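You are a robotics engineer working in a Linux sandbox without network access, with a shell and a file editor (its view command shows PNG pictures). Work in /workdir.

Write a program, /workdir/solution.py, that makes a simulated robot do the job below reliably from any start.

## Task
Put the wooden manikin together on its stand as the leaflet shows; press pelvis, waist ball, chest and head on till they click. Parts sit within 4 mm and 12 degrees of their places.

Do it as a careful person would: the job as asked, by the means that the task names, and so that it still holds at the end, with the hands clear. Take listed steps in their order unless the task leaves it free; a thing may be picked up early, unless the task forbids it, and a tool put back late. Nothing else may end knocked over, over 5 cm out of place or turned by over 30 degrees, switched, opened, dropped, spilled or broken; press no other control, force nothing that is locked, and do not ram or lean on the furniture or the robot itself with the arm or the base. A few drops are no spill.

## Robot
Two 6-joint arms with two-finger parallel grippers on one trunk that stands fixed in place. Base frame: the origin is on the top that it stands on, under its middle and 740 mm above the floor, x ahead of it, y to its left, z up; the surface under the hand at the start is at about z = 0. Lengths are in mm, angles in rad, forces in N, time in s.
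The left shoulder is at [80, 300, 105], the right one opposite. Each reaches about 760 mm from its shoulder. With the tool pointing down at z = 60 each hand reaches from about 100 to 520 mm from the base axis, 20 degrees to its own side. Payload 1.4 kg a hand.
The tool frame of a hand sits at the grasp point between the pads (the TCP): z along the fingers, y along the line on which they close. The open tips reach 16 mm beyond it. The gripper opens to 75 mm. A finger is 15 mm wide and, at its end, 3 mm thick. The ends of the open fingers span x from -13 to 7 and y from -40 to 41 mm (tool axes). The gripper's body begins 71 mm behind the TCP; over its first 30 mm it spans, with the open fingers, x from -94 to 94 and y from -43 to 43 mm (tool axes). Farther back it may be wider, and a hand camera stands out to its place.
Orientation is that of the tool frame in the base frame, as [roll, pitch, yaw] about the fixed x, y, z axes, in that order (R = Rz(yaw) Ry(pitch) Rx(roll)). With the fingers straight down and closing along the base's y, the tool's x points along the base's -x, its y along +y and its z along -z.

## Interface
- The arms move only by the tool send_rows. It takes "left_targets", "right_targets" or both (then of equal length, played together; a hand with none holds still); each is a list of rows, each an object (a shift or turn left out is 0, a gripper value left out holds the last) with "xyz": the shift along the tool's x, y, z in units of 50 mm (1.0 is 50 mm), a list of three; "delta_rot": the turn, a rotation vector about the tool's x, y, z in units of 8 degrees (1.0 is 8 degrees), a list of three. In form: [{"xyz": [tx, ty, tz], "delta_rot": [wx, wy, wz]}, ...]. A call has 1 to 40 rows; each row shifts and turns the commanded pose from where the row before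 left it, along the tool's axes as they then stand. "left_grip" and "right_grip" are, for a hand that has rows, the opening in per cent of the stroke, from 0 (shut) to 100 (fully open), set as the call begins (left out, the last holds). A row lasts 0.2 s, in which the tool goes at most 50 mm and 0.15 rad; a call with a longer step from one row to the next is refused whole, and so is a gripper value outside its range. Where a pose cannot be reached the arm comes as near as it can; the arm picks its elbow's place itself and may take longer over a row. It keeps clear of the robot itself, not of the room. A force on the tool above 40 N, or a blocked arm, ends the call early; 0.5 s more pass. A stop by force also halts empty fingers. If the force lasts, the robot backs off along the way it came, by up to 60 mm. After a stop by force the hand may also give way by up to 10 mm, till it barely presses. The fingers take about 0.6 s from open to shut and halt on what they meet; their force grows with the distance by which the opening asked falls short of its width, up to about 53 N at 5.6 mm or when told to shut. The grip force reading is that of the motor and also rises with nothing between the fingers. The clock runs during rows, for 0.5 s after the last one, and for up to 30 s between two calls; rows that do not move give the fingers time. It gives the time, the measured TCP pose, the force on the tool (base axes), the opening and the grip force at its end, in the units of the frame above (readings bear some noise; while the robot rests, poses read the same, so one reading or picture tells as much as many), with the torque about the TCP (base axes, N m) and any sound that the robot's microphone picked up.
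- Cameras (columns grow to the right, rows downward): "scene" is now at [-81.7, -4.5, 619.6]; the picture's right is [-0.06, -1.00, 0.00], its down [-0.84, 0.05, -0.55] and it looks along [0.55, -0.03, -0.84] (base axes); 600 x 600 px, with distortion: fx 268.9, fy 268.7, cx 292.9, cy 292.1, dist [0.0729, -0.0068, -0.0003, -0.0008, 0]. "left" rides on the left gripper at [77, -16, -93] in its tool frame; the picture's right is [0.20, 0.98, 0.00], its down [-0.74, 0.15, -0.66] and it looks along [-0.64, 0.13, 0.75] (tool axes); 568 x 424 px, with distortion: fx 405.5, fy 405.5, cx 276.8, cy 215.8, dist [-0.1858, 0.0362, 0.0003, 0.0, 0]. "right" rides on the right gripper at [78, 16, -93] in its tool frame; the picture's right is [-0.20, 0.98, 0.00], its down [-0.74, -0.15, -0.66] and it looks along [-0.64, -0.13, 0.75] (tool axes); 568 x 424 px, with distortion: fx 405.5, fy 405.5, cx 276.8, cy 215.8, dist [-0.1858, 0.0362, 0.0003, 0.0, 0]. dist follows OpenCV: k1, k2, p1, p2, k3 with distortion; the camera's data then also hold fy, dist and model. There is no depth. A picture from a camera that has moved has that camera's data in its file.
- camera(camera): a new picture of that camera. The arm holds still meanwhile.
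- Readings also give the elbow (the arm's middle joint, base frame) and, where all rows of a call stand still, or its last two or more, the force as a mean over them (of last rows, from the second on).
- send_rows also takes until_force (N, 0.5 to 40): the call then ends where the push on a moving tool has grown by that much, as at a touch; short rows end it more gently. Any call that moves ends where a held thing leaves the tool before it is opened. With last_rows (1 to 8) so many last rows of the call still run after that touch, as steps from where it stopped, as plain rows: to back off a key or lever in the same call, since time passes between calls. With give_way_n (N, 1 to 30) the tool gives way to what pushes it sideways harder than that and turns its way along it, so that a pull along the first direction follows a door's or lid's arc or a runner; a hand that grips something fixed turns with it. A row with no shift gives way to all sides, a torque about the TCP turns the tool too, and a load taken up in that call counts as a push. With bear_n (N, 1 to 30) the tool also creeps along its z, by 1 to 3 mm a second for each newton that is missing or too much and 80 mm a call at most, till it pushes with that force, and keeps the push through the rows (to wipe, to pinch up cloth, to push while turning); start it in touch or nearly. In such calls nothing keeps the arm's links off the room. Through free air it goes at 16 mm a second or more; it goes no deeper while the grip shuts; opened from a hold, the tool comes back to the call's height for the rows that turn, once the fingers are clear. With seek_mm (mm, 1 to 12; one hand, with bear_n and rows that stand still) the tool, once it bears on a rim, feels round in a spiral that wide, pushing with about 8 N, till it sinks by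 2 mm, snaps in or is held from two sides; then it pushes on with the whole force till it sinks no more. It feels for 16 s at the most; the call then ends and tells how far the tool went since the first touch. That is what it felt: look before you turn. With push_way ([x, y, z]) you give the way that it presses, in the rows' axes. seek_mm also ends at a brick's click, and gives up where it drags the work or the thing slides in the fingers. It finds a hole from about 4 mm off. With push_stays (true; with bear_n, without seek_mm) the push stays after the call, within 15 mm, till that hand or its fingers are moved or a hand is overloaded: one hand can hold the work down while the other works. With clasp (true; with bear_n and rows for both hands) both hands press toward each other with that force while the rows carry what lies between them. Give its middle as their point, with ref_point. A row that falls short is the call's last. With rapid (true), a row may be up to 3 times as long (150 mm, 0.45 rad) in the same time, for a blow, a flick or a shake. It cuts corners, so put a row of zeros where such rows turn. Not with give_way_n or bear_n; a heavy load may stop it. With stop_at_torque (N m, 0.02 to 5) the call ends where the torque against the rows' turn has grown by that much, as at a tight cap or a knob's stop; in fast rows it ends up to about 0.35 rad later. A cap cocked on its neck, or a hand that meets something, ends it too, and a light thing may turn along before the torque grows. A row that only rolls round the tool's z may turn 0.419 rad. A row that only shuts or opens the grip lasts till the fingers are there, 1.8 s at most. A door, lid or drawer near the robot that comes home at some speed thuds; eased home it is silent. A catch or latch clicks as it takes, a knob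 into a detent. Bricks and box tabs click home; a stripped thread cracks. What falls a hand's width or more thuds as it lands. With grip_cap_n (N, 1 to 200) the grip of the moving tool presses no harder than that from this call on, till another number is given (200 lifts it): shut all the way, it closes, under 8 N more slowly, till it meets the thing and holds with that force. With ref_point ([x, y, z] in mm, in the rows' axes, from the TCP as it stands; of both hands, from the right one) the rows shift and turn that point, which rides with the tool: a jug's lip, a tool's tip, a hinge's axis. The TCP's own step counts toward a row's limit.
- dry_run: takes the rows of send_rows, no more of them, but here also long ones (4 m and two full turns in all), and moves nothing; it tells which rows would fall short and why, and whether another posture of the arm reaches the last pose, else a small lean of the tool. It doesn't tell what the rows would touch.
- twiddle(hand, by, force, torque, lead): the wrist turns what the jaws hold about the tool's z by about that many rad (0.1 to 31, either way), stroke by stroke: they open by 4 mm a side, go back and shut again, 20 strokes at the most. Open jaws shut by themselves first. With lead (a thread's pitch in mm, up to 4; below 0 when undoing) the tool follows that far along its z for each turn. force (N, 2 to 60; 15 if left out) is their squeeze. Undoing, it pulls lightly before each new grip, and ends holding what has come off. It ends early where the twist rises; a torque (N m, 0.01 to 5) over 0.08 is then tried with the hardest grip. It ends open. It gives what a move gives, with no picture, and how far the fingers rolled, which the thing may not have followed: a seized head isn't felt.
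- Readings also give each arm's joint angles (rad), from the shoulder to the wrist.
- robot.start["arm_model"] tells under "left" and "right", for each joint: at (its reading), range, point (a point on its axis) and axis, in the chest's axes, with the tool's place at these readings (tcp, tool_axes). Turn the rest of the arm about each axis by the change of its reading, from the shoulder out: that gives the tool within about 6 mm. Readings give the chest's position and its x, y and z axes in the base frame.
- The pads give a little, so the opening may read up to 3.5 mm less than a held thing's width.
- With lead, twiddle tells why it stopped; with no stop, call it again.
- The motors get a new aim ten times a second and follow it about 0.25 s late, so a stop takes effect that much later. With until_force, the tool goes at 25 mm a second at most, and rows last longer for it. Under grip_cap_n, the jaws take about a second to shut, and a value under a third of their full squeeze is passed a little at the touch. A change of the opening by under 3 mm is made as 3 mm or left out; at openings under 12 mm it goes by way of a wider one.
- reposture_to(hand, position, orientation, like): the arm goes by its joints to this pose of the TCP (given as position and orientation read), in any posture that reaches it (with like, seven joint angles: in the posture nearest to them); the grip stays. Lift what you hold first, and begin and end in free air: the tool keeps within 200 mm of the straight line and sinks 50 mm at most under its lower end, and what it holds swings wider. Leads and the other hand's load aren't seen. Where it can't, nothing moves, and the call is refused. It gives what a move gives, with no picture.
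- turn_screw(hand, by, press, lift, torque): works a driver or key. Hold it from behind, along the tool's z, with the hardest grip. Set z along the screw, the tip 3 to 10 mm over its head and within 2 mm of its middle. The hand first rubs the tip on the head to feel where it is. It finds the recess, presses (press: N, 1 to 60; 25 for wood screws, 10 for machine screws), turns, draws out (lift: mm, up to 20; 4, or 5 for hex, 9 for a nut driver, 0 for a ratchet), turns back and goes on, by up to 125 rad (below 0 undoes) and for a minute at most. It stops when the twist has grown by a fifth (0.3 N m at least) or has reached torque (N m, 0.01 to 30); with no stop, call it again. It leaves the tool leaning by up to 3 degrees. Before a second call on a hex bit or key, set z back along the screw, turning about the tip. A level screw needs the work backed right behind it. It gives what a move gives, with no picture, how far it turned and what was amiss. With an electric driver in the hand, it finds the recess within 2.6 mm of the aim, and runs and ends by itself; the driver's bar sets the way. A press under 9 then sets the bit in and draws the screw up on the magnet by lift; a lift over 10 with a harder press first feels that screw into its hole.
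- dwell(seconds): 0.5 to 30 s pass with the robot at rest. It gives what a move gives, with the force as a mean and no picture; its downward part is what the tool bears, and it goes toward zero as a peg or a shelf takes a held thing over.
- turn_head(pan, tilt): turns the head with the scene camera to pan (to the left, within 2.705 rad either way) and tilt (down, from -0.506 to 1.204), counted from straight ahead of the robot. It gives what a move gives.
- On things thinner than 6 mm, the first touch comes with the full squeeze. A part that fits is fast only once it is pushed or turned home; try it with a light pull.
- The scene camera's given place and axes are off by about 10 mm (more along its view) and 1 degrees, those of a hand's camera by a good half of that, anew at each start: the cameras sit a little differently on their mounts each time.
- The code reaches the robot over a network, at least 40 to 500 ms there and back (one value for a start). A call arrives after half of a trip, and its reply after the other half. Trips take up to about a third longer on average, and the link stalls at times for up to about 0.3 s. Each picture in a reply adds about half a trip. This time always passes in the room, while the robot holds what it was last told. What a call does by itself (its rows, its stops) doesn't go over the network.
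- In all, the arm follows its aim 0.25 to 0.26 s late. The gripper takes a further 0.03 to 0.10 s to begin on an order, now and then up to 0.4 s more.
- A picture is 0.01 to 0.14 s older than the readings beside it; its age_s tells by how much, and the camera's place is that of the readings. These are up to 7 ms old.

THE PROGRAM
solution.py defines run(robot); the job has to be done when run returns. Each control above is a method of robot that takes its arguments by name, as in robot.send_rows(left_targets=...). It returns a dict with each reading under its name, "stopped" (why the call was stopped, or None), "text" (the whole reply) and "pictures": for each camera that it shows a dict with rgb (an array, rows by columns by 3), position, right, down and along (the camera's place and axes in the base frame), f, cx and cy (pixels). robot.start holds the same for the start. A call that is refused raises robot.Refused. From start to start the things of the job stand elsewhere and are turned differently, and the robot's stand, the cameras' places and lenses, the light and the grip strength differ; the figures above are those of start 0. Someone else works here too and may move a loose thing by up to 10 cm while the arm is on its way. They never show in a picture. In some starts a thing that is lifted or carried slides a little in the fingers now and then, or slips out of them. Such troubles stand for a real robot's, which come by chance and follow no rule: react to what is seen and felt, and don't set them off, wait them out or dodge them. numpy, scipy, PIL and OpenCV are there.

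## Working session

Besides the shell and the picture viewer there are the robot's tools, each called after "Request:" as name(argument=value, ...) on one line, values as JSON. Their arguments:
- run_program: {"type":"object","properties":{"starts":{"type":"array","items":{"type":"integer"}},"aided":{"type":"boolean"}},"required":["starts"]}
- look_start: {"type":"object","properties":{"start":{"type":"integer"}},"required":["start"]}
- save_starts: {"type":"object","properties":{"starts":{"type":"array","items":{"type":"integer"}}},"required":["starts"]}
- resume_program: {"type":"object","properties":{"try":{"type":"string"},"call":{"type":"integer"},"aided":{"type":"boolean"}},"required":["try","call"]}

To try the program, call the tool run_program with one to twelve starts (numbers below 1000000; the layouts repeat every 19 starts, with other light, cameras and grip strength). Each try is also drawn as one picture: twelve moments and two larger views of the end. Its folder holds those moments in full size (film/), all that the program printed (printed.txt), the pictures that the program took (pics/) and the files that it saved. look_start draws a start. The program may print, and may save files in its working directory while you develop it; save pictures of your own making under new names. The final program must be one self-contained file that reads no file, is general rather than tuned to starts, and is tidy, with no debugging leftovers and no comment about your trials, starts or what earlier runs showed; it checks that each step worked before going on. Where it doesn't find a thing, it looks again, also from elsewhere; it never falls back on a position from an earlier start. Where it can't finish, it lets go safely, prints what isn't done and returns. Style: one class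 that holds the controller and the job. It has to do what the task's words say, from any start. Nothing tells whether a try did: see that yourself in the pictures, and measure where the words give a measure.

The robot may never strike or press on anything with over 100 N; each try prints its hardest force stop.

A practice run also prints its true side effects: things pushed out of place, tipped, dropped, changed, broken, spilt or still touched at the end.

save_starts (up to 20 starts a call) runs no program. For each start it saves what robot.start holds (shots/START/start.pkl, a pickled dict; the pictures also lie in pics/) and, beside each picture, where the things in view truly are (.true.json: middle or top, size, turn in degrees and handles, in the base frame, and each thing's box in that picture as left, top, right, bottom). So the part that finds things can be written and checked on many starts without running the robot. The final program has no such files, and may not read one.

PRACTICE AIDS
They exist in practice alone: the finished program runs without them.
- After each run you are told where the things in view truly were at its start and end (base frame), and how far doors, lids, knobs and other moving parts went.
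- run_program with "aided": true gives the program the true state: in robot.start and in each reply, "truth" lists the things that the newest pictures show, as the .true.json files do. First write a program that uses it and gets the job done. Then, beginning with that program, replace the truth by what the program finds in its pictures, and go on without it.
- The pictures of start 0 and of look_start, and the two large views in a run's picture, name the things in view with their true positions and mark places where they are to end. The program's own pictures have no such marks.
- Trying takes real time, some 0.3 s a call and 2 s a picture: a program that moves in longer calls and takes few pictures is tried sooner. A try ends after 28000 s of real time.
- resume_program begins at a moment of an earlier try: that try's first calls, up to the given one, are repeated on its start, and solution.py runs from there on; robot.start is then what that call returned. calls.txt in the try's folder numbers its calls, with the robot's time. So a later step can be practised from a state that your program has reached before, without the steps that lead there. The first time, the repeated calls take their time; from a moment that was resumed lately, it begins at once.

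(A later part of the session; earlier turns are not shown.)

```bash
cd /workdir/dev; cat src/70_planning.py; cat src/80_handling.py
```

```text
    # ------------------------------------------------------------ planning

    def seat_pose(self, seat):
        return self.figure.pose @ seat_on_stand(seat)

    def pose_costs(self, hand, tools, gaps, manner, balls=None):
        """What it costs to take or leave something at each of some tool poses; infinite where that cannot be done.

        Without balls only the table and the arm's reach are minded. A hand that already holds a part
        makes do with less room.
        """
        holds = self.arms[hand].held is not None
        slack, costs = max(manner.slack, 4.0 * holds), np.full(len(tools), np.inf)
        keep = np.nonzero(tools[:, 2, 2] < 0.35 + slack / 20)[0]
        keep = keep[joint_room(solve_joints(hand, tools[keep])) > 0]
        keep = keep[self.headroom(hand, tools[keep], gaps[keep]) > 1.8 - slack / 2 - 4 * holds]
        if not len(keep):
            return costs
        stages = [tools[keep] @ shift(UP * -STANDOFF * share) for share in (0, 0.4, 1)]
        stages.append(shift(UP * manner.rise) @ tools[keep] @ shift(UP * -manner.back))
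        joints = np.array([self.joints_for(hand, stage) for stage in stages]).reshape(4, -1, 6)
        ease, room = joint_room(joints).min(0), np.full(len(keep), AMPLE_ROOM)
        for stage, stricter in zip(joints, (0, 0, slack * 0.8, 0)) if balls is not None else ():
            alive = (ease > 0.06 - slack / 100) & (room > 1.5 - slack)
            if alive.any():
                room[alive] = np.minimum(room[alive], self.clearance(hand, stage[alive], gaps[keep][alive], balls) - stricter)
        costs[keep] = np.where((ease > 0.06 - slack / 100) & (room > 1.5 - slack), 1.5 * (1 - ease / 0.35).clip(0) ** 2
                               + 3 * (1 - room / 9).clip(0) ** 2, np.inf)
        for tried in self.arms[hand].tried:
            costs[keep] += 2 * np.exp(-(np.nan_to_num(joint_span(joints[0], tried)) / 120) ** 2)
        return costs

    def grasp_costs(self, hand, kind, pose, manner, wanted=True, balls=None, grasps=None):
        """The cost of each grasp with a part at a pose, for each of the part's spins."""
        grasps = grasps or kind.grasps
        costs = np.full((len(grasps.poses), len(kind.spins)), np.inf)
        i, j = np.nonzero(np.broadcast_to(wanted & (grasps.fit | (manner is not FITTING)), costs.shape[::-1]).T)
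        tools = (pose @ kind.spins)[j] @ grasps.poses[i]
        costs[i, j] = self.pose_costs(hand, tools, opening(grasps.widths[i], manner), manner, balls)
        if manner is FITTING:
            pixels = project(self.mount(hand), (inverse(tools) @ pose)[:, :3, 3])[0]
            steepness = unit((pose - tools @ self.mount(hand))[:, :3, 3])[:, 2]
            costs[i, j] += 5 * steepness ** 2 + (np.abs(pixels - CENTRE) > 0.7 * CENTRE).any(1)
        else:
            costs[i, j] += 0.6 * (1 + tools[:, 2, 2])
        return costs

    def taking_costs(self, thing, manner):
        """For each hand, what it costs to take a thing with each grasp and spin."""
        balls = self.obstacles(thing)
        return {hand: self.grasp_costs(hand, thing.kind, thing.pose, manner, balls=balls) - thing.kind.grasps.worth[:, None]
                for hand in HANDS}

    def fitting_costs(self, thing, goals):
        """For each hand, what it costs to fit a part at the best of some goals with each grasp."""
        balls = self.obstacles(thing)
        return {hand: np.min([self.grasp_costs(hand, thing.kind, goal, FITTING, balls=balls).min(1) for goal in goals], 0)
                for hand in HANDS}

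    def plan_direct(self, thing, taking, onward, purpose):
        """The cheapest grasp for a thing, given what each costs to take and to go on with."""
        kind, totals = thing.kind, np.array([taking[hand] + onward[hand][:, None] for hand in HANDS])
        side, number, spin = np.unravel_index(totals.argmin(), totals.shape)
        return Record(cost=totals.min(), hand=HANDS[side], thing=thing, purpose=purpose, width=kind.grasps.widths[number],
                      grasp=kind.spins[spin] @ kind.grasps.poses[number])

    def plan_stopover(self, thing, taking, fitting):
        """The cheapest grasp with which to put a thing down more handily."""
        balls, (poses, costs) = self.obstacles(thing), self.stopovers(thing, fitting)
        onward = {hand: np.full(len(taking[hand]), np.inf) for hand in HANDS}
        costs, best = costs + STOPOVER_COST + 2 * thing.stopovers, np.inf
        for k, hand in product(costs.argsort(), HANDS):
            wanted = taking[hand].min(1) + costs[k] < best - 0.5
            if wanted.any():
                wanted[(taking[hand].min(1) + self.grasp_costs(hand, thing.kind, poses[k], LEAVING, wanted).min(1))
                       .argsort()[200 // len(thing.kind.spins):]] = False
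                leaving = self.grasp_costs(hand, thing.kind, poses[k], LEAVING, wanted, balls).min(1) + costs[k]
                if (taking[hand].min(1) + leaving).min() < best: thing.goal = poses[k]  #D
                onward[hand] = np.minimum(onward[hand], leaving)
                best = min(best, (taking[hand].min(1) + leaving).min())
        return self.plan_direct(thing, taking, onward, "put down")

    def plan_handover(self, thing, giver, grasps, widths, costs, fitting):
        """How a hand that holds a part with one of some grasps can pass it to the other hand for fitting.

        Gives the giving hand's plan, with its joint readings at the meeting and the other hand's plan.
        """
        kind, taker, best = thing.kind, OTHER[giver], Record(cost=np.inf)
        onward = fitting[taker] - kind.grasps.worth
        if not np.isfinite(costs).any() or not np.isfinite(onward).any():
            return best
        i, j = (self.chance.choice(len(each), 3000, p=softmax(-each / 1.5)) for each in (costs, onward))
        takes = self.chance.choice(kind.spins, 3000) @ kind.grasps.poses[j]
        relative, totals = inverse(grasps[i]) @ takes, costs[i] + onward[j] + HANDOVER_COST
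        pairs = np.nonzero(relative[:, 2, 2] < 0.1)[0][:500]
        rooms = np.array([hands_room(giver, relative[k], widths[i[k]], kind.grasps.widths[j[k]]) for k in pairs])
        totals[pairs] += 3 * (1 - rooms / 10).clip(0) ** 2
        pairs = pairs[rooms > 2]
        tools = make_pose(Rotation.random(12000, self.chance).as_matrix(), self.chance.uniform(MEETING_LOW, MEETING_HIGH, (12000, 3)))
        tools = tools[joint_room(solve_joints(giver, tools)) > 0.25]
        balls = self.obstacles(thing)
        for k in pairs[totals[pairs].argsort()][:60]:
            if totals[k] > best.cost:
                break
            ease = joint_room(solve_joints(taker, tools @ relative[k]))
            for tool in tools[(-ease).argsort()[:min(8, (ease > 0.2).sum())]]:
                giving = self.joints_for(giver, tool @ shift(np.outer([0, -MEETING_STANDOFF], UP)))
                taking = self.joints_for(taker, tool @ relative[k] @ shift(np.outer([0, -MEETING_STANDOFF], UP)))
                if (joint_room(np.r_[giving, taking]).min() > 0.15
                        and self.clearance(giver, giving, OPEN_GAP, balls, carry(inverse(grasps[i[k]]), kind.rough_skin)).min() > 10
                        and self.clearance(taker, taking, OPEN_GAP, balls).min() > 10
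                        and self.clearance(taker, taking[1:], OPEN_GAP, self.arm_cover(giver, giving[0])).min() > 2):
                    best = Record(cost=totals[k], hand=giver, thing=thing, purpose="hand over", width=widths[i[k]],
                                  grasp=grasps[i[k]], joints=giving[0],
                                  then=Record(hand=taker, thing=thing, purpose="fit", manner=MEETING,
                                              width=kind.grasps.widths[j[k]], grasp=takes[k]))
                    break
        return best

    def plan_part(self, thing, goals, manner):
        """The cheapest way to begin taking a loose part to one of some goals, or else just to a free spot."""
        kind, taking = thing.kind, self.taking_costs(thing, manner)
        if not np.isfinite([*taking.values()]).any():
            return Record(cost=np.inf)
        fitting = self.fitting_costs(thing, goals) if goals else None
        plans = [self.plan_direct(thing, taking, fitting, "fit")] if goals else []
        if not plans or plans[0].cost > STOPOVER_COST + 2:
            plans.append(self.plan_stopover(thing, taking, fitting))
        if goals and min(plan.cost for plan in plans) > HANDOVER_COST + 2:
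            grasps = (kind.spins @ kind.grasps.poses[:, None]).reshape(-1, 4, 4)
            plans += [self.plan_handover(thing, hand, grasps, kind.grasps.widths.repeat(len(kind.spins)), taking[hand].ravel(), fitting)
                      for hand in HANDS]
        return Record(**vars(min(plans, key=lambda plan: plan.cost)), manner=manner)

    def free_spots(self, thing):
        """Places on the table with room round them, before the stand and to either side of it."""
        places = np.mgrid[130:430:10, -270:230:10].reshape(2, -1).T
        balls = self.obstacles(thing)
        balls = balls[balls[:, 2] < 120]
        distance, nearest = cKDTree(balls[:, :2]).query(places)
        on_edge = self.floor(places, 45) != self.floor(places, -45)
        room = np.minimum(distance - balls[nearest, 3], 85) - 100 * on_edge
        spots = np.array([places[(room - 0.2 * np.linalg.norm(places - wish, axis=1)).argmax()]
                          for wish in ((190, 0), (300, 140), (300, -170))])
        return np.c_[spots, self.floor(spots)]

    def stopovers(self, thing, fitting):
        """Poses in which a part could be put down to be taken anew, and what it costs to go on from each."""
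        kind, balls = thing.kind, self.obstacles(thing)
        poses, costs = [], []
        for spot, rest in product(self.free_spots(thing), kind.rests):
            stands = rest[2, 2] > 0.99
            for rotation in headings(kind, rest, 18 if stands else 9):
                poses.append(resting(kind, rotation, spot))
                costs.append(HANDOVER_COST + 4 + self.chance.random() + 2 * (1 - rest[2, 2]))
                for hand in HANDS if stands and fitting else ():
                    onward = fitting[hand] - kind.grasps.worth
                    wanted = onward <= np.sort(onward[np.isfinite(onward)])[:150 // len(kind.spins)].max(initial=-9)
                    costs[-1] = min(costs[-1], (onward + self.grasp_costs(hand, kind, poses[-1], PICKING, wanted, balls).min(1)).min())
        return poses, np.array(costs)

    def plan_placing(self, hand, goals, manner, extras=0.0):
        """Which of some poses suits the held part as it lies in the fingers: its number and spun form, or None."""
        arm = self.arms[hand]
        kind, balls = arm.held.kind, self.obstacles()
        grasps = Record(poses=inverse(arm.grasp)[None], widths=np.array([self.gap(hand) + 1.5]), fit=True)
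        costs = np.array([self.grasp_costs(hand, kind, goal, manner, balls=balls, grasps=grasps)[0] for goal in goals])
        costs += np.reshape(extras, (-1, 1))
        number, spin = np.unravel_index(costs.argmin(), costs.shape)
        log('placing costs',costs.min(1)[:4],costs.min())  #D
        return (number, goals[number] @ kind.spins[spin]) if np.isfinite(costs.min()) else None

    def camera_posts(self, hand, point, dips, distances, count):
        """Random joint readings at which a hand's camera looks at a point, with the camera's places."""
        heading, roll, nod, shake, dip, distance = self.chance.uniform(
            *zip((0, 2 * np.pi), (0, 2 * np.pi), (-0.33, 0.05), (-0.25, 0.25), dips, distances), (count, 6)).T
        rotations = about(2, heading) @ about(1, np.pi / 2 + dip) @ about(2, roll)
        eyes = point - rotations[..., 2] * distance[:, None]
        tools = make_pose(rotations @ about(0, nod) @ about(1, shake), eyes) @ inverse(self.mount(hand))
        keep = np.nonzero(joint_room(solve_joints(hand, tools)) > 0.14)[0]
        keep = keep[self.headroom(hand, tools[keep], OPEN_GAP, self.load(hand)) > 20]
        return self.joints_for(hand, tools[keep]), eyes[keep]

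    def best_posts(self, hand, point, joints, eyes, costs, balls, screens):
        """Of some posts for a camera, the cheap ones that have room and a clear sight of a point: their numbers and costs."""
        keep = costs.argsort()[:1500]
        keep = keep[self.clearance(hand, joints[keep], OPEN_GAP, balls, self.load(hand)) >= AMPLE_ROOM][:50] if len(keep) else keep
        screens = screens + [(piece, thing.pose, 2.0, thing) for thing in self.things for piece in thing.kind.pieces
                             if thing.pose is not None and not self.holder(thing)
                             and np.linalg.norm((carry(thing.pose, piece.middle) - point)[:2]) > 27]
        marks = point + np.array(list(product((-10, 10), (-14, 14), (-8, 2, 14))))
        for k in keep:
            own_hand = hand_screens(hand, self.links(hand, joints[k])[-1], OPEN_GAP)
            costs[k] += 5 * np.any([hidden_by(piece, carry(inverse(pose), eyes[k]), carry(inverse(pose), marks), margin)
                                    for piece, pose, margin, _ in screens + own_hand], 0).mean()
        return keep[costs[keep].argsort()]

    def plan_watching(self, hand, point, working, dip):
        """Joint readings, best first, from which a hand's camera sees a point across the other camera's view.

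        The other arm is to go through some joint readings.
        """
        joints, eyes = self.camera_posts(hand, point, (-0.25, 1.0), (170, 300), 40000)
        other, ways = OTHER[hand], unit(point - eyes)
        other_tool = self.links(other, working[0])[-1]
        other_way = unit(point - (other_tool @ self.mount(other))[:3, 3])
        costs = (3 * (ways @ other_way) ** 2 + 3 * (ways[:, 2] + dip) ** 2 + np.linalg.norm(point - eyes, axis=1) / 120
                 + joint_span(joints, self.joints(hand)) / 1500)
        balls = np.concatenate([self.obstacles(), *(self.arm_cover(other, stage, 25) for stage in working)])
        keep = self.best_posts(hand, point, joints, eyes, costs, balls, hand_screens(other, other_tool, self.gap(other), PALM))
        log('watch',len(keep),costs[keep][:2],ways[keep[:1]],other_way)  #D
        return joints[keep]

    def plan_viewing(self, point, views):
        """A hand and joint readings for one more view of a point from above, unlike the views that there are."""
        offers = []
        for hand in HANDS:
            joints, eyes = self.camera_posts(hand, point, (0.6, 1.45), (270, 380), 6000)
            costs = (joint_span(joints, self.joints(hand)) / 1200 + (self.arms[hand].held is not None)
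                     + (1 - self.headroom(hand, self.links(hand, joints)[-1], OPEN_GAP) / CRUISING_HEIGHT).clip(0) * 5)
            for view in views:
                costs += 3 * np.exp(-(angle_between(eyes - point, view.pose[:3, 3] - point) / 0.5) ** 2)
            offers += [(costs[k], hand, joints[k]) for k in self.best_posts(hand, point, joints, eyes, costs, self.obstacles(), [])[:1]]
        if not offers:
            raise Setback("no camera gets a view")
        return min(offers, key=lambda offer: offer[0])[1:]

    # ------------------------------------------------------------ picking up and putting down

    def pick(self, plan):
        """Looks at a thing from close by, takes it up and sees how it lies in the fingers."""
        hand, thing, arm = plan.hand, plan.thing, self.arms[plan.hand]
        before = thing.pose
        arm.tried.append(self.joints_for(hand, before @ plan.grasp))
        self.grip(hand, plan.width + PICK_SPARE)
        self.travel(hand, self.joints_for(hand, before @ plan.grasp @ shift(UP * -STANDOFF)), rest=3)
        self.recheck([self.shoot(hand)], thing)
        if thing.pose is None or np.linalg.norm(deviation(thing.pose, before)[:3]) > 5:
            return
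        tool = nearest_spin(thing.kind, thing.pose, before) @ plan.grasp
        self.glide(hand, tool @ shift(UP * -STANDOFF / 2))
        self.settle(hand, tool, 1.6, step=6)
        self.grip(hand, 0, grip_cap_n=GRIP_FORCE)
        if not -4.5 < self.gap(hand) - plan.width < 3:
            self.grip(hand, plan.width + PICK_SPARE)
            self.glide(hand, tool @ shift(UP * -STANDOFF))
            self.lose(thing)
            raise Setback(f"the fingers missed the {thing.kind.name}")
        arm.held, arm.width, arm.placing = thing, self.gap(hand), plan.placing
        arm.grasp = inverse(self.tool(hand)) @ tool @ inverse(plan.grasp)
        arm.grasp[1, 3] = inverse(plan.grasp)[1, 3]
        self.glide(hand, shift(UP * LIFT) @ tool, step=6, rest=2)
        self.follow_load(hand, [self.shoot(hand)])

    def follow_load(self, hand, views, others=(), thorough=True):
        """Finds how the held part lies in the fingers, in which it may have turned or slid."""
        arm, tool = self.arms[hand], self.tool(hand)
        pads = tool @ make_pose(about(0, np.pi / 2), UP * 5)
        part = expect(arm.held, (2, 1, 0.04, 0.12), tool @ arm.grasp, pads)
        turned = pads @ make_pose(about(2, [0, 0.17, -0.17, 0.35, -0.35])) @ inverse(pads) @ part.pose
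        guesses = [*turned, *shift(np.outer([-5, -10], UP)) @ part.pose]
        self.refit(views, [part, *others], guesses if thorough else guesses[:1])
        log('  in hand',deviation(part.pose,tool@arm.grasp)*[1,1,1,57,57,57],part.support,part.seen,*[(t.support.round(2),t.seen,(deviation(t.pose,t.prior)*[1,1,1,57,57,57]).round(1)) for t in others]); self.snap('held',views,[part,*others],carry(part.pose,UP*8),None if part.kind is not ARM else 45)  #D
        if part.support > STILL_THERE:
            arm.grasp = inverse(tool) @ part.pose

    def let_go(self, hand):
        """Takes the push off, opens the fingers and draws the hand back."""
        arm, tool = self.arms[hand], self.tool(hand)
        part, arm.trim = arm.held, UP * arm.trim[2].clip(0, 4)
        self.glide(hand, tool, step=6)
        part.pose, arm.held = self.tool(hand) @ arm.grasp, None
        self.grip(hand, max(self.gap(hand) + 1.5 + PLACE_SPARE, LEAST_GAP))
        self.glide(hand, shift(UP * 4) @ tool @ shift(UP * -STANDOFF), step=7, rest=2)

    def put_down(self, hand, pose):
        """Sets the held part down on the table and looks how it has come to rest."""
        arm = self.arms[hand]
        part = arm.held
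        self.travel(hand, self.joints_for(hand, shift(UP * LIFT) @ pose @ inverse(arm.grasp)), rest=2)
        self.follow_load(hand, [self.shoot(hand)])
        self.settle(hand, shift(UP * 5) @ pose @ inverse(arm.grasp), 2.0, step=6)
        self.ease(hand, -UP * ((self.tool(hand) @ arm.grasp - pose)[2, 3] + 4))
        self.let_go(hand)
        part.pose, part.stopovers = make_pose(pose[:3, :3], (*part.pose[:2, 3], pose[2, 3])), part.stopovers + 1
        self.recheck([self.shoot(hand)], part)

    # ------------------------------------------------------------ fitting a part

    def both_views(self, hand):
        """A view from the working hand and one from the watching hand."""
        expect(self.figure, (1.5, 0.8, 0.004, 0.015), upright(self.figure.pose, BOARD_TOP))
        return [self.shoot(hand), self.shoot(OTHER[hand], LOOSE_VIEW)]

    def line_up(self, hand, seat):
        """Brings the held part to just over its peg, going by both cameras."""
        arm = self.arms[hand]
        for attempt in range(5):
            self.follow_load(hand, self.both_views(hand), [self.figure], thorough=attempt < 2)
            if self.figure.support < STILL_THERE / 2:
                self.lose(self.figure)
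                raise Setback("the stand is not where it was")
            pose = self.tool(hand) @ arm.grasp
            goal = shift(UP * (seat.lead + HOVER)) @ nearest_spin(seat.kind, self.seat_pose(seat), pose)
            miss = deviation(goal, pose)
            log('  miss',miss*[1,1,1,57,57,57])  #D
            if attempt and np.linalg.norm(miss * (1, 1, 0.3, 35, 35, 30)) < 1.5 + 0.2 * attempt:
                return
            self.settle(hand, goal @ inverse(arm.grasp), 1.0, step=4)

    def offset(self, hand, seat):
        """Where the held part is from its seat."""
        return (self.tool(hand) @ self.arms[hand].grasp - self.seat_pose(seat))[:3, 3]

    def is_on(self, hand, seat):
        return self.offset(hand, seat)[2] < max(seat.lead / 2, seat.kind.tight + 1.2)

    def feel_down(self, hand, seat):
        """Lowers the held part in steps that keep it over its seat, stirring where it sticks. Gives whether it went on."""
        offset, stalls = self.offset(hand, seat), 0
        for _ in range(14):
            entered = offset[2] < seat.lead - 3
            if offset[2] < max(seat.kind.tight, 1.0) or stalls > 3:
                break
            depth = max(offset[2] + 0.5, 3) if entered else 1.5 if stalls else 3.0
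            self.ease(hand, np.r_[np.clip(-0.7 * offset[:2], -1.5, 1.5), -depth], 1.2 + 0.6 * stalls)
            before, offset = offset, self.offset(hand, seat)
            stalls = stalls + 1 if before[2] - offset[2] < 0.8 and offset[2] < seat.lead + 1 else 0
            log('  down',offset,stalls)  #D
        return self.is_on(hand, seat)

    def insert(self, hand, seat):
        """Lets the held part down over its peg, lifting it and lining it up anew as long as it stays on the tip."""
        for _ in range(6):
            self.line_up(hand, seat)
            above = self.arms[hand].aim
            if self.feel_down(hand, seat):
                self.follow_load(hand, self.both_views(hand), [self.figure])
                log('  seated',self.offset(hand, seat))  #D
                if self.is_on(hand, seat):
                    return
            self.ease(hand, deviation(shift(UP * 6) @ above, self.arms[hand].aim)[:3])
        raise Setback(f"the {seat.name} does not go on")

    def press(self, hand, seat):
        """Pushes the held part straight down, harder and harder, till it clicks.

        The joints are springs, so each is commanded past its place by what its share of the push takes.
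        """
        arm, start = self.arms[hand], self.offset(hand, seat)
        resting_joints, trim = solve_joints(hand, arm.aim), arm.trim
        ways, points = joint_axes(hand, self.links(hand, self.joints(hand)))
        levers = np.cross(ways, self.seat_pose(seat)[:3, 3] - points)
        unread = JOINT_SAG[:, None] / 1000 * levers
        give, push = levers / JOINT_STIFFNESS[:, None] + unread, np.zeros(3)
        self.grip(hand, 0, grip_cap_n=200)
        for force in PRESS_FORCES:
            slip = self.offset(hand, seat) + levers.T @ unread @ push - start * (1, 1, 0)
            log('  press',push,slip,self.reading.get(hand+'_mean force'),self.clicked)  #D
            if self.clicked or np.linalg.norm(slip[:2]) > 5 or slip[2] < -8:
                break
            push = np.r_[0.5 * slip[:2], force]
            self.follow(hand, [resting_joints - give @ push], step=6, rest=2)
        self.follow(hand, [resting_joints], step=12, rest=1)
        arm.trim = trim

    def fit_part(self, hand, seat, goal):
        """Puts the held part on its seat while the other hand's camera watches."""
        arm, watcher = self.arms[hand], OTHER[hand]
        part, tool = arm.held, goal @ inverse(arm.grasp)
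        stages = self.joints_for(hand, np.array([shift(UP * (seat.lead + 13)) @ tool, tool, tool @ shift(UP * -STANDOFF)]))
        self.grip(watcher, OPEN_GAP)
        posts = self.plan_watching(watcher, goal[:3, 3] + UP * seat.lead, stages, 0.3 if part.kind is ARM else 0.05)
        self.travel(hand, stages[0], rest=1)
        for joints in posts[:20:4]:
            path = self.find_path(watcher, self.joints(watcher), joints)
            if path:
                self.follow(watcher, path, rest=3)
                break
        self.clicked = False
        self.insert(hand, seat)
        if part.kind.tight:
            self.press(hand, seat)
        self.let_go(hand)
        self.confirm(hand, seat, part)

    def confirm(self, hand, seat, part):
        """Looks whether a part that was let go sits on its seat. If so, it belongs to the figure from now on."""
        pose = nearest_spin(part.kind, self.seat_pose(seat), part.pose)
        views = self.both_views(hand)
        expect(part, (0.5, 1.0, 0.015, 0.1), pose)
        self.refit(views, [part, self.figure], shift(np.outer([0, 4, 8], UP)) @ pose)
        part.pose = nearest_spin(part.kind, part.pose, self.seat_pose(seat))
        miss = deviation(part.pose, self.seat_pose(seat))
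        log('LEFT',seat.name,miss*[1,1,1,57,57,57],part.support,part.seen,self.clicked); self.snap('left',views,[part,self.figure],carry(part.pose,UP*8),45)  #D
        if part.support < STILL_THERE and not self.clicked:
            self.lose(part)
        elif self.clicked if part.kind.tight else np.linalg.norm(miss[:3]) < 2.5 and np.linalg.norm(miss[3:]) < 0.15:
            seat.pose = inverse(self.figure.pose) @ part.pose
            self.things.remove(part)
            self.figure.kind = joined(self.figure.kind, part.kind, seat.pose)
            for arm in self.arms.values():
                arm.tried.clear()
```

```bash
cd /workdir/dev; cat src/90_job.py; cat src/60_seeing.py
```

```text
    # ------------------------------------------------------------ the job

    def look_round(self):
        """Raises both arms, calibrates them and finds the kit."""
        self.things = []
        for hand in HANDS:
            if self.tool(hand)[2, 3] < UNSEEN_HEIGHT:
                self.follow(hand, [self.joints(hand) - (0, 0.35, 0, 0, 0, 0)])
            self.travel(hand, PARK)
        views = self.survey()
        self.keep_survey(views)  #D
        self.find_kit(views, self.calibrate(views))
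        self.things += [make_thing(kind) for kind in LOOSE_KINDS]
        self.clues = self.find_loose(views, carry(self.board, (-140, 0, 0))[:2], np.array([280, 420]))
        self.furnish()

    def take_next(self, kind, goals):
        """Picks up a part of a kind. If no hand gets at one, a part that is in the way is taken instead."""
        loose = [thing for thing in self.things if thing.kind.rests and thing.pose is not None]
        wanted = [thing for thing in loose if thing.kind is kind]
        near = sorted((min(np.linalg.norm(middle_of(thing) - middle_of(each)) for each in wanted), number)
                      for number, thing in enumerate(loose) if thing.kind is not kind and thing.kind is not ARM)
        choices = [(wanted, goals)] + [([loose[number]], []) for distance, number in near if distance < 130]
        for (things, aims), manner in product(choices, (PICKING, SQUEEZING)):
            plan = min((self.plan_part(thing, aims, manner) for thing in things), key=lambda plan: plan.cost)
            if np.isfinite(plan.cost):
                log('PLAN',plan.thing.kind.name,plan.hand,plan.purpose,plan.manner.spare,plan.cost,plan.thing.pose[:3,3],plan.width,plan.grasp[:3,3],plan.grasp[:3,2])  #D
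                return self.pick(plan)
        raise Setback(f"no hand gets at the {kind.name}")

    def deliver(self, hand, seats):
        """Fits the held part to one of some seats, or puts it down if the grasp does not allow that."""
        arm, goals = self.arms[hand], [self.seat_pose(seat) for seat in seats]
        found = arm.placing and self.plan_placing(hand, goals, True)
        if found:
            return self.fit_part(hand, seats[found[0]], found[1])
        poses, costs = self.stopovers(arm.held, goals)
        found = self.plan_placing(hand, poses, False, costs)
        if not found:
            raise Setback(f"there is no place to put the {arm.held.kind.name} down")
        self.put_down(hand, found[1])

    def advance(self, seats):
        """Makes the next move towards filling some seats of one kind."""
        holding = [hand for hand in HANDS if self.arms[hand].held]
        needed = [thing for thing in self.missing() if thing is self.figure or thing.kind is seats[0].kind]
        if needed and not self.clues:
            self.clues = [np.array([x, y, 0.0]) for x, y in product((200, 420), (250, -50, -350))]
        if self.missing() and self.clues:
            self.search()
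            if not self.missing():
                self.clues = []
                self.furnish()
        elif holding:
            self.deliver(holding[0], seats)
        else:
            self.take_next(seats[0].kind, [self.seat_pose(seat) for seat in seats])

    def take_stock(self):
        """After a setback, finds out whether the hands still hold their parts."""
        for hand, arm in self.arms.items():
            if arm.held:
                self.reading = self.robot.dwell(seconds=1.5)
                if self.gap(hand) < max(arm.width - 5, 1.5):
                    arm.held.pose = self.tool(hand) @ arm.grasp
                    self.lose(arm.held)
                    arm.held = None

    def build(self):
        for _ in range(MOST_MOVES):
            empty = [seat for seat in self.seats if seat.pose is None]
            if not empty:
                break
            self.checkpoint()  #D
            try:
                if self.figure is None:
                    self.look_round()
                else:
                    self.advance([seat for seat in empty if seat.kind is empty[0].kind])
            except (Setback, self.robot.Refused) as setback:
                print("Setback:", setback)
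                log('SETBACK',setback); self.count_setback()  #D
                self.take_stock()
        for hand in HANDS:
            with suppress(Setback):
                self.travel(hand, PARK)
        empty = [seat.name for seat in self.seats if seat.pose is None]
        print("Not put on: " + ", ".join(empty) if empty else "The manikin is put together.")


def run(robot):
    ManikinBuilder(robot).build()

    # ------------------------------------------------------------ seeing

    def shoot(self, hand, spread=FIXED_VIEW):
        """A new view from a hand's camera."""
        for holder, arm in self.arms.items():
            if arm.held:
                arm.held.pose = self.tool(holder) @ arm.grasp
        view = self.make_view(hand, self.robot.camera(camera=hand)["pictures"][hand], spread)
        if self.arms[hand].mount is not None:
            view.pose = view.prior = self.expected_camera(view)[0]
            self.develop(view)
        return view

    def make_view(self, hand, picture, spread):
        rgb, filled = straighten(picture)
        axes = Rotation.from_matrix(np.array([picture[way] for way in ("right", "down", "along")]).T).as_matrix()
        given, other = make_pose(axes, picture["position"]), OTHER[hand]
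        return Record(hand=hand, rgb=rgb, filled=filled, given=given, pose=given, prior=given, spread=spread,
                      play=self.arms[hand].play, read_tool=self.read_pose(hand), gap=self.gap(hand),
                      other_hand=hand_screens(other, self.tool(other), self.gap(other), PALM))

    def develop(self, view):
        """Adds the maps that outlines are looked for in, and marks what the hand itself leaves open."""
        rgb = view.rgb.astype(np.float32) / self.arms[view.hand].white
        view.tones = np.dstack([cv2.GaussianBlur(rgb, (0, 0), 0.7) @ TONE_MIX.T, woodiness(rgb)])
        view.usable = cv2.erode(view.filled.astype(np.float32), np.ones((7, 7)))
        own_hand = hand_screens(view.hand, inverse(self.mount(view.hand)), view.gap)
        view.open = view.usable * (1 - covered_by(np.eye(4), [row[:2] for row in own_hand], 4))

    def mount(self, hand):
        """Where the camera truly is in the tool's frame."""
        arm = self.arms[hand]
        return arm.mount @ make_pose(turn(arm.errors[3:6]), arm.errors[:3])

    def expected_camera(self, view):
        arm = self.arms[view.hand]
        joints = solve_joints(view.hand, view.given @ inverse(arm.mount))
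        return true_camera(view.hand, joints, view.play, arm.errors, arm.mount)

    def screens(self, view):
        """All that may hide something in a view."""
        rows = hand_screens(view.hand, view.pose @ inverse(self.mount(view.hand)), view.gap) + view.other_hand
        return gather_screens(rows + [(piece, thing.pose, 0.7, thing) for thing in self.things
                                      if thing.pose is not None for piece in thing.kind.pieces])

    def camera_equations(self, views, tracks, tolerance):
        """What the joint readings say about the views' poses. With tracks, the arms' errors are found anew."""
        if tracks is None:
            weight = np.concatenate([view.spread for view in views]) ** -2.0
            return np.diag(weight), -weight * np.concatenate([deviation(view.pose, view.prior) for view in views])
        expected = [self.expected_camera(view) for view in views]
        change = np.concatenate([np.kron([view.hand == hand for hand in HANDS], by_errors)
                                 for view, (_, by_errors) in zip(views, expected)])
        off = np.concatenate([deviation(view.pose, pose) for view, (pose, _) in zip(views, expected)])
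        off += change @ np.concatenate([self.arms[hand].errors for hand in HANDS])
        gain = np.tile(ERROR_SPREAD, 2)[:, None] ** 2 * change.T
        weight = np.linalg.inv(np.diag(np.tile(SURVEY_VIEW, len(views)) ** 2) + change @ gain)
        for hand, errors in zip(HANDS, (gain @ weight @ off).reshape(2, -1)):
            self.arms[hand].errors = errors
        firmness, pull, miss = track_equations(np.array([view.pose for view in views]), tracks, tolerance)
        self.last_cal = miss, off @ weight @ off / len(off)  #D
        return firmness + weight, -pull - weight @ off

    def fit(self, views, things, reaches, tracks=None):
        """Moves things and views from where they are expected till the outlines lie on the pictures' edges.

        There is a round for each reach (in pixels). Afterwards a thing's support tells what share of its
        outline was found.
        """
        for moving in [*things, *views]:
            moving.pose = moving.prior
        first = 6 * len(things)
        size = first + 6 * len(views)
        screens, edges = [self.screens(view) for view in views if things], {}
        for number, reach in enumerate(reaches):
            terms = []
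            for (i, view), (j, thing) in product(enumerate(views), enumerate(things)):
                if number == 0 or reach != reaches[number - 1] and (i, j) in edges:
                    edges[i, j] = visible_edges(view, thing, screens[i], max(EDGE_SPACING, reach))
                    if len(edges[i, j].points) < 4:
                        del edges[i, j]
                if (i, j) in edges:
                    terms.append((np.r_[6 * j:6 * j + 6, first + 6 * i:first + 6 * i + 6],
                                  measure_edges(view, thing, edges[i, j], reach), edges[i, j]))
            known, drawn = np.zeros((size, size)), np.zeros(size)
            known[first:, first:], drawn[first:] = self.camera_equations(views, tracks, 0.6 * reach)
            for j, thing in enumerate(things):
                known[6 * j:6 * j + 6, 6 * j:6 * j + 6] = thing.firmness
                drawn[6 * j:6 * j + 6] = -thing.firmness @ deviation(thing.pose, thing.prior)
            step = np.zeros(size)
            for _ in range(3):
                firmness, pull = known.copy(), drawn.copy()
                for place, change, edge in terms:
                    left = (edge.miss - change @ step[place]) / (0.7 * reach)
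                    weight = edge.sure / (1 + left ** 2) ** 2 / max(0.8, 0.6 * reach) ** 2
                    firmness[np.ix_(place, place)] += change.T * weight @ change
                    pull[place] += change.T @ (weight * edge.miss)
                step = np.linalg.solve(firmness, pull)
            for moving, part in zip([*things, *views], step.reshape(-1, 6)):
                moving.pose = nudge(moving.pose, part)
        for j, thing in enumerate(things):
            mine = [edge for (_, k), edge in edges.items() if k == j]
            thing.seen = sum(len(edge.miss) for edge in mine)
            found = sum((edge.sure * np.exp(-0.5 * (edge.miss / 1.2) ** 2)).sum() for edge in mine)
            thing.support = found / (thing.seen + 10)
        for view in views if tracks else ():
            view.prior = view.pose

    def refit(self, views, things, guesses):
        """Fits things with the first of them starting from each of some poses in turn, and keeps the best outcome."""
        outcomes = []
        for guess in guesses:
            things[0].prior = guess
            self.fit(views, things, [10, 6, 4, 2.5, 1.5, 1.5])
            outcomes.append((things[0].support + 0.03 * (not outcomes), [vars(each).copy() for each in things + views]))
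            if things[0].support > CERTAIN:
                break
        if len(outcomes)>1: log('    guesses',np.array([o[0] for o in outcomes]))  #D
        for each, state in zip(things + views, max(outcomes, key=lambda outcome: outcome[0])[1]):
            vars(each).update(state)

    def recheck(self, views, thing):
        """Fits a resting thing anew, and counts it as missing if the views show that it is gone."""
        stands = thing.pose[2, 2] > 0.997 and thing.kind is not ARM
        pose = upright(thing.pose, thing.pose[2, 3]) if stands else thing.pose
        expect(thing, (1.8, 1.0, 0.015 if stands else 0.05, 0.1), pose)
        self.refit(views, [thing], [pose, *shift(about(2, np.arange(6) * np.pi / 3)[..., 0] * 7) @ pose])
        log('recheck',thing.kind.name,deviation(thing.pose,pose)*[1,1,1,57,57,57],thing.support,thing.seen); self.snap('re',views[:2],[thing])  #D
        if thing.seen < 25:
            thing.pose = pose
        elif thing.support < STILL_THERE:
            self.lose(thing)

    def lose(self, thing):
        self.clues.insert(0, middle_of(thing) * (1, 1, 0))
        thing.pose = None

    # ------------------------------------------------------------ finding the kit

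    def survey(self):
        """Views of the table and the leaflet from high above, with each hand in turn."""
        views = []
        for hand in HANDS:
            for joints in SURVEY[hand]:
                with suppress(Setback):
                    self.travel(hand, joints, rest=3)
                    views.append(self.shoot(hand))
            self.travel(hand, PARK)
        return views

    def calibrate(self, views):
        """Finds the errors of both arms and cameras from the spots that the views share. Gives those spots."""
        for hand, arm in self.arms.items():
            mine = [view for view in views if view.hand == hand]
            mounts = np.array([inverse(view.read_tool) @ view.given for view in mine])
            arm.mount = make_pose(Rotation.from_matrix(mounts[:, :3, :3]).mean().as_matrix(), mounts[:, :3, 3].mean(0))
            arm.white = white_of(mine)
        tracks = feature_tracks(views)
        self.fit(views, [], [100] * 3 + [30] * 2 + [12] * 2 + [5] * 2 + [2.5] * 2 + [1.5] * 3, tracks)
        for view in views:
            self.develop(view)
        log('calib',len(tracks.view),self.last_cal)  #D
        return tracks

    def find_kit(self, views, tracks):
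        """Finds the posts with the hanging arms and the stand, and levels the calibration by them."""
        xs, ys, masks = np.arange(150, 600, 4.0), np.arange(-520, 440, 4.0), [view.open for view in views]
        columns = wood_volume(views, masks, make_grid(xs, ys, np.arange(30, 135, 10.0))).mean(2)
        best = 0.0
        for yaw in np.arange(-0.3, 0.31, 0.02):
            offsets = np.outer([229, -229, 256, -256], about(2, yaw)[:2, 1]) / 4
            both = sum(np.sqrt(ndimage.shift(columns, -offset, order=1) + 0.01) for offset in offsets)
            if both.max() > best:
                i, j = np.unravel_index(both.argmax(), both.shape)
                best, between = both.max(), make_pose(about(2, yaw), (xs[i], ys[j], BOARD_TOP))
        posts = [make_thing(POST, between @ make_pose(about(2, half), (0, y, 0))) for y, half in ((229, 0), (-229, np.pi))]
        hanging = [make_thing(ARM, post.pose @ shift(UP * POST.height) @ ARM_DROOP) for post in posts]
        stand = make_thing(STAND, make_pose(between[:3, :3], find_disc(views, carry(between, (-90, 0, 0)))))
        self.things = [stand, *posts, *hanging]
        self.fit(views, [expect(thing, (10, 10, 0.03, 0.05)) for thing in self.things], [12, 12, 8, 8, 5, 3, 2])
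        log('kit',[(t.kind.name,t.pose[:3,3],round(t.support,2)) for t in self.things])  #D
        for thing in (stand, *posts):
            expect(thing, (20, 0.1, 0.001, 0.1), upright(thing.pose, BOARD_TOP))
        for thing in hanging:
            expect(thing, (20, 20, 0.1, 0.1))
        self.fit(views, self.things, [4, 3, 3, 2, 1.5, 1.5], tracks)
        log('kit',self.last_cal,[(t.kind.name,t.pose[:3,3],round(t.support,2)) for t in self.things])  #D
        for hand in HANDS: log(self.arms[hand].errors*np.r_[1,1,1,[57.3]*9,1,1,1,57.3,57.3])  #D
        if min(thing.support for thing in self.things) < STILL_THERE:
            raise Setback("the stand and the posts are not made out")
        self.figure = stand
        left, right = (post.pose[:2, 3] for post in posts)
        self.board = make_pose(about(2, np.arctan2(*((left - right) * (-1, 1)))), (*(left + right) / 2, 0)) @ shift((35, -5, 0))

    def furnish(self):
        """Covers the mast, the leaflet, the board's pins and whatever may stand to the sides of the kit with balls."""
        y, z = np.mgrid[-LEAFLET_HALF:LEAFLET_HALF + 1:20, 0:LEAFLET_TOP:16].reshape(2, -1)
        balls = [as_balls(np.c_[LEAFLET_FOOT + LEAFLET_LEAN * z + 12, y, z], 18),
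                 as_balls(np.pad(BOARD_PINS, (0, 1))[:-1] + UP * (BOARD_TOP + 3), 2)]
        ys = np.concatenate([carry(inverse(self.board) @ thing.pose, thing.kind.rough_skin)[:, 1] for thing in self.things
                             if thing.pose is not None])
        for side, (beyond, radius) in product((1, -1), ((22, 22), (52, 22), (70, 40), (125, 40), (180, 40))):
            edge, x = max(BOARD_HALF[1] + 50, (side * ys).max() + 3), np.arange(-280, 120, 0.8 * radius)
            balls.append(as_balls(np.c_[x, 0 * x + side * (edge + beyond), 0 * x + radius], radius))
        balls = np.concatenate(balls)
        self.furniture = np.r_[MAST, np.c_[carry(self.board, balls[:, :3]), balls[:, 3]]]

    def missing(self):
        return [thing for thing in self.things if thing.pose is None]

    def missing_kinds(self):
        return list({thing.kind.name: thing.kind for thing in self.missing()}.values())

    def find_loose(self, views, middle, half):
        """Looks for the missing things on a patch of the table. Gives the places of wood that was not made out."""
        grid = make_grid(*(np.arange(a, b, VOXEL) for a, b in zip((*middle - half, 1), (*middle + half, 90))))
        places, z = grid[:, :, :1], grid[0, 0, :, 2]
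        x, y, _ = np.moveaxis(carry(inverse(self.board), places), -1, 0)
        alive = (z > self.floor(places) + 2) & ((np.abs(y) > LEAFLET_HALF) | (x < LEAFLET_FOOT + LEAFLET_LEAN * z - 12))
        likely = np.interp(np.abs(y[..., 0]), BOARD_HALF[1] + np.array([60, 110]), (1, 0.2))
        volume, masks = np.zeros(alive.shape, np.float32), [view.open for view in views]
        unclear, explained = [], [thing for thing in self.things if thing.pose is not None]
        for _ in range(25):
            if explained:
                placed = [(piece, thing.pose) for thing in explained for piece in thing.kind.pieces if piece.stuff != "black"]
                masks = [mask * (1 - covered_by(view.prior, placed, 3)) for view, mask in zip(views, masks)]
                volume[alive] = wood_volume(views, masks, grid[alive])
                alive, explained = volume > 0.1, []
            mass = ndimage.gaussian_filter(np.maximum(volume - 0.4, 0).sum(2), 2) * likely
            if mass.max() < 0.3 or not self.missing():
                break
            spot = grid[np.unravel_index(mass.argmax(), mass.shape)][0]
            best = self.identify(nearest_views(views, spot + UP * 20, 7), self.guess_poses(volume, grid[0, 0, 0], spot))
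            log('  blob',spot[:2],float(mass.max()),best.kind.name,float(best.support),best.seen)  #D
            if best.support > FOUND:
                explained = [next(thing for thing in self.missing() if thing.kind is best.kind)]
                explained[0].pose = best.pose
            else:
                likely *= np.linalg.norm(grid[:, :, 0] - spot, axis=-1) > (20 if best.support > DOUBTFUL else 35)
                unclear += [spot] * int(best.support > DOUBTFUL)
        return unclear

    def search(self):
        """Takes new views round the next clue and looks in them for the missing things."""
        spot, views = self.clues.pop(0), []
        for _ in range(6):
            with suppress(Setback):
                hand, joints = self.plan_viewing(spot + UP * 20, views)
                self.travel(hand, joints, rest=3)
                views.append(self.shoot(hand, LOOSE_VIEW))
        log('search',spot,len(views)); self.keep_survey(views,f"search{_LOG['calls']}")  #D
        if len(views) < 3:
            return
        if self.figure.pose is None:
            return self.find_figure(views, spot)
        for thing in self.things:
            if thing.kind.rests and thing.pose is not None and np.linalg.norm(thing.pose[:3, 3] - spot) < 130 and not self.holder(thing):
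                self.recheck(views, thing)
        unclear = self.find_loose(views, spot[:2], np.array([140, 140]))
        self.clues[:0] = [place for place in unclear if np.linalg.norm(place - spot) > 50][:1]

    def find_figure(self, views, near):
        figure = expect(self.figure, (4, 0.5, 0.003, 0.15), shift(find_disc(views, near)))
        self.refit(views, [figure], figure.pose @ make_pose(about(2, np.radians([0, 15, -15, 30, -30, 50, -50, 70, -70]))))
        log('figure',figure.pose[:3,3],figure.support)  #D
        if figure.support < STILL_THERE:
            figure.pose = None

    def identify(self, views, guesses):
        """The best of some guesses, or a better thing at its place in any way that it can rest."""
        best = self.best_fit(views, guesses)
        place = np.r_[middle_of(best)[:2], self.floor(middle_of(best), 0)]
        kinds = [] if best.support < DOUBTFUL else [best.kind] if best.support > CERTAIN else self.missing_kinds()
        return self.best_fit(views, [best] + [make_thing(kind, resting(kind, rotation, place)) for kind in kinds
                                              for rest in kind.rests for rotation in headings(kind, rest, 12)])

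    def best_fit(self, views, guesses):
        """Of some things that are guessed to rest at about the same place, the one that fits best."""
        def evidence(thing):
            points = carry(thing.pose, thing.kind.rough_skin)
            sunk, afloat = -(points[:, 2] - self.floor(points, -4)).min(), (points[:, 2] - self.floor(points)).min()
            thing.support -= 0.05 * max(sunk - 2, afloat - 4, 0)
            return (thing.support - 0.45) * thing.seen if thing.support > 0.45 else thing.support - 1

        for thing in guesses:
            self.fit(views, [expect(thing, (5, 2, 0.1, 0.3))], [8, 5, 3])
        guesses = sorted(guesses, key=evidence)[-4:]
        for thing in guesses:
            self.fit(views, [expect(thing, (5, 3, 0.2, 0.3))], [5, 3, 2, 1.5])
        return max(guesses, key=evidence)

    def guess_poses(self, volume, origin, spot):
        """Things of the missing kinds in the resting poses near a spot that best fill a volume of wood."""
        places = spot + np.c_[np.mgrid[-7:8, -7:8].reshape(2, -1).T * VOXEL, np.zeros(225)]
        places[:, 2] = self.floor(places, 0)
        guesses = []
        for kind in self.missing_kinds():
            core = kind.core[::len(kind.core) // 120 + 1]
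            for rest in kind.rests:
                scored = []
                for rotation in headings(kind, rest, 24):
                    offset = -np.r_[(core @ rotation.T)[:, :2].mean(0), (kind.points @ rotation[2]).min()]
                    cells = (places[:, None] + core @ rotation.T + offset - origin) / VOXEL
                    filling = ndimage.map_coordinates(volume, cells.transpose(2, 0, 1), order=0).mean(1)
                    scored.append((filling.max(), make_pose(rotation, places[filling.argmax()] + offset)))
                scored.sort(key=lambda row: -row[0])
                turned = [row for row in scored if np.linalg.norm(deviation(row[1], scored[0][1])[3:]) > 1.25]
                guesses += [((filling - 0.3) * len(kind.core) ** 0.3, make_thing(kind, pose))
                            for filling, pose in scored[:1] + turned[:1]]
        return [thing for _, thing in sorted(guesses, key=lambda row: -row[0])[:12]]
```

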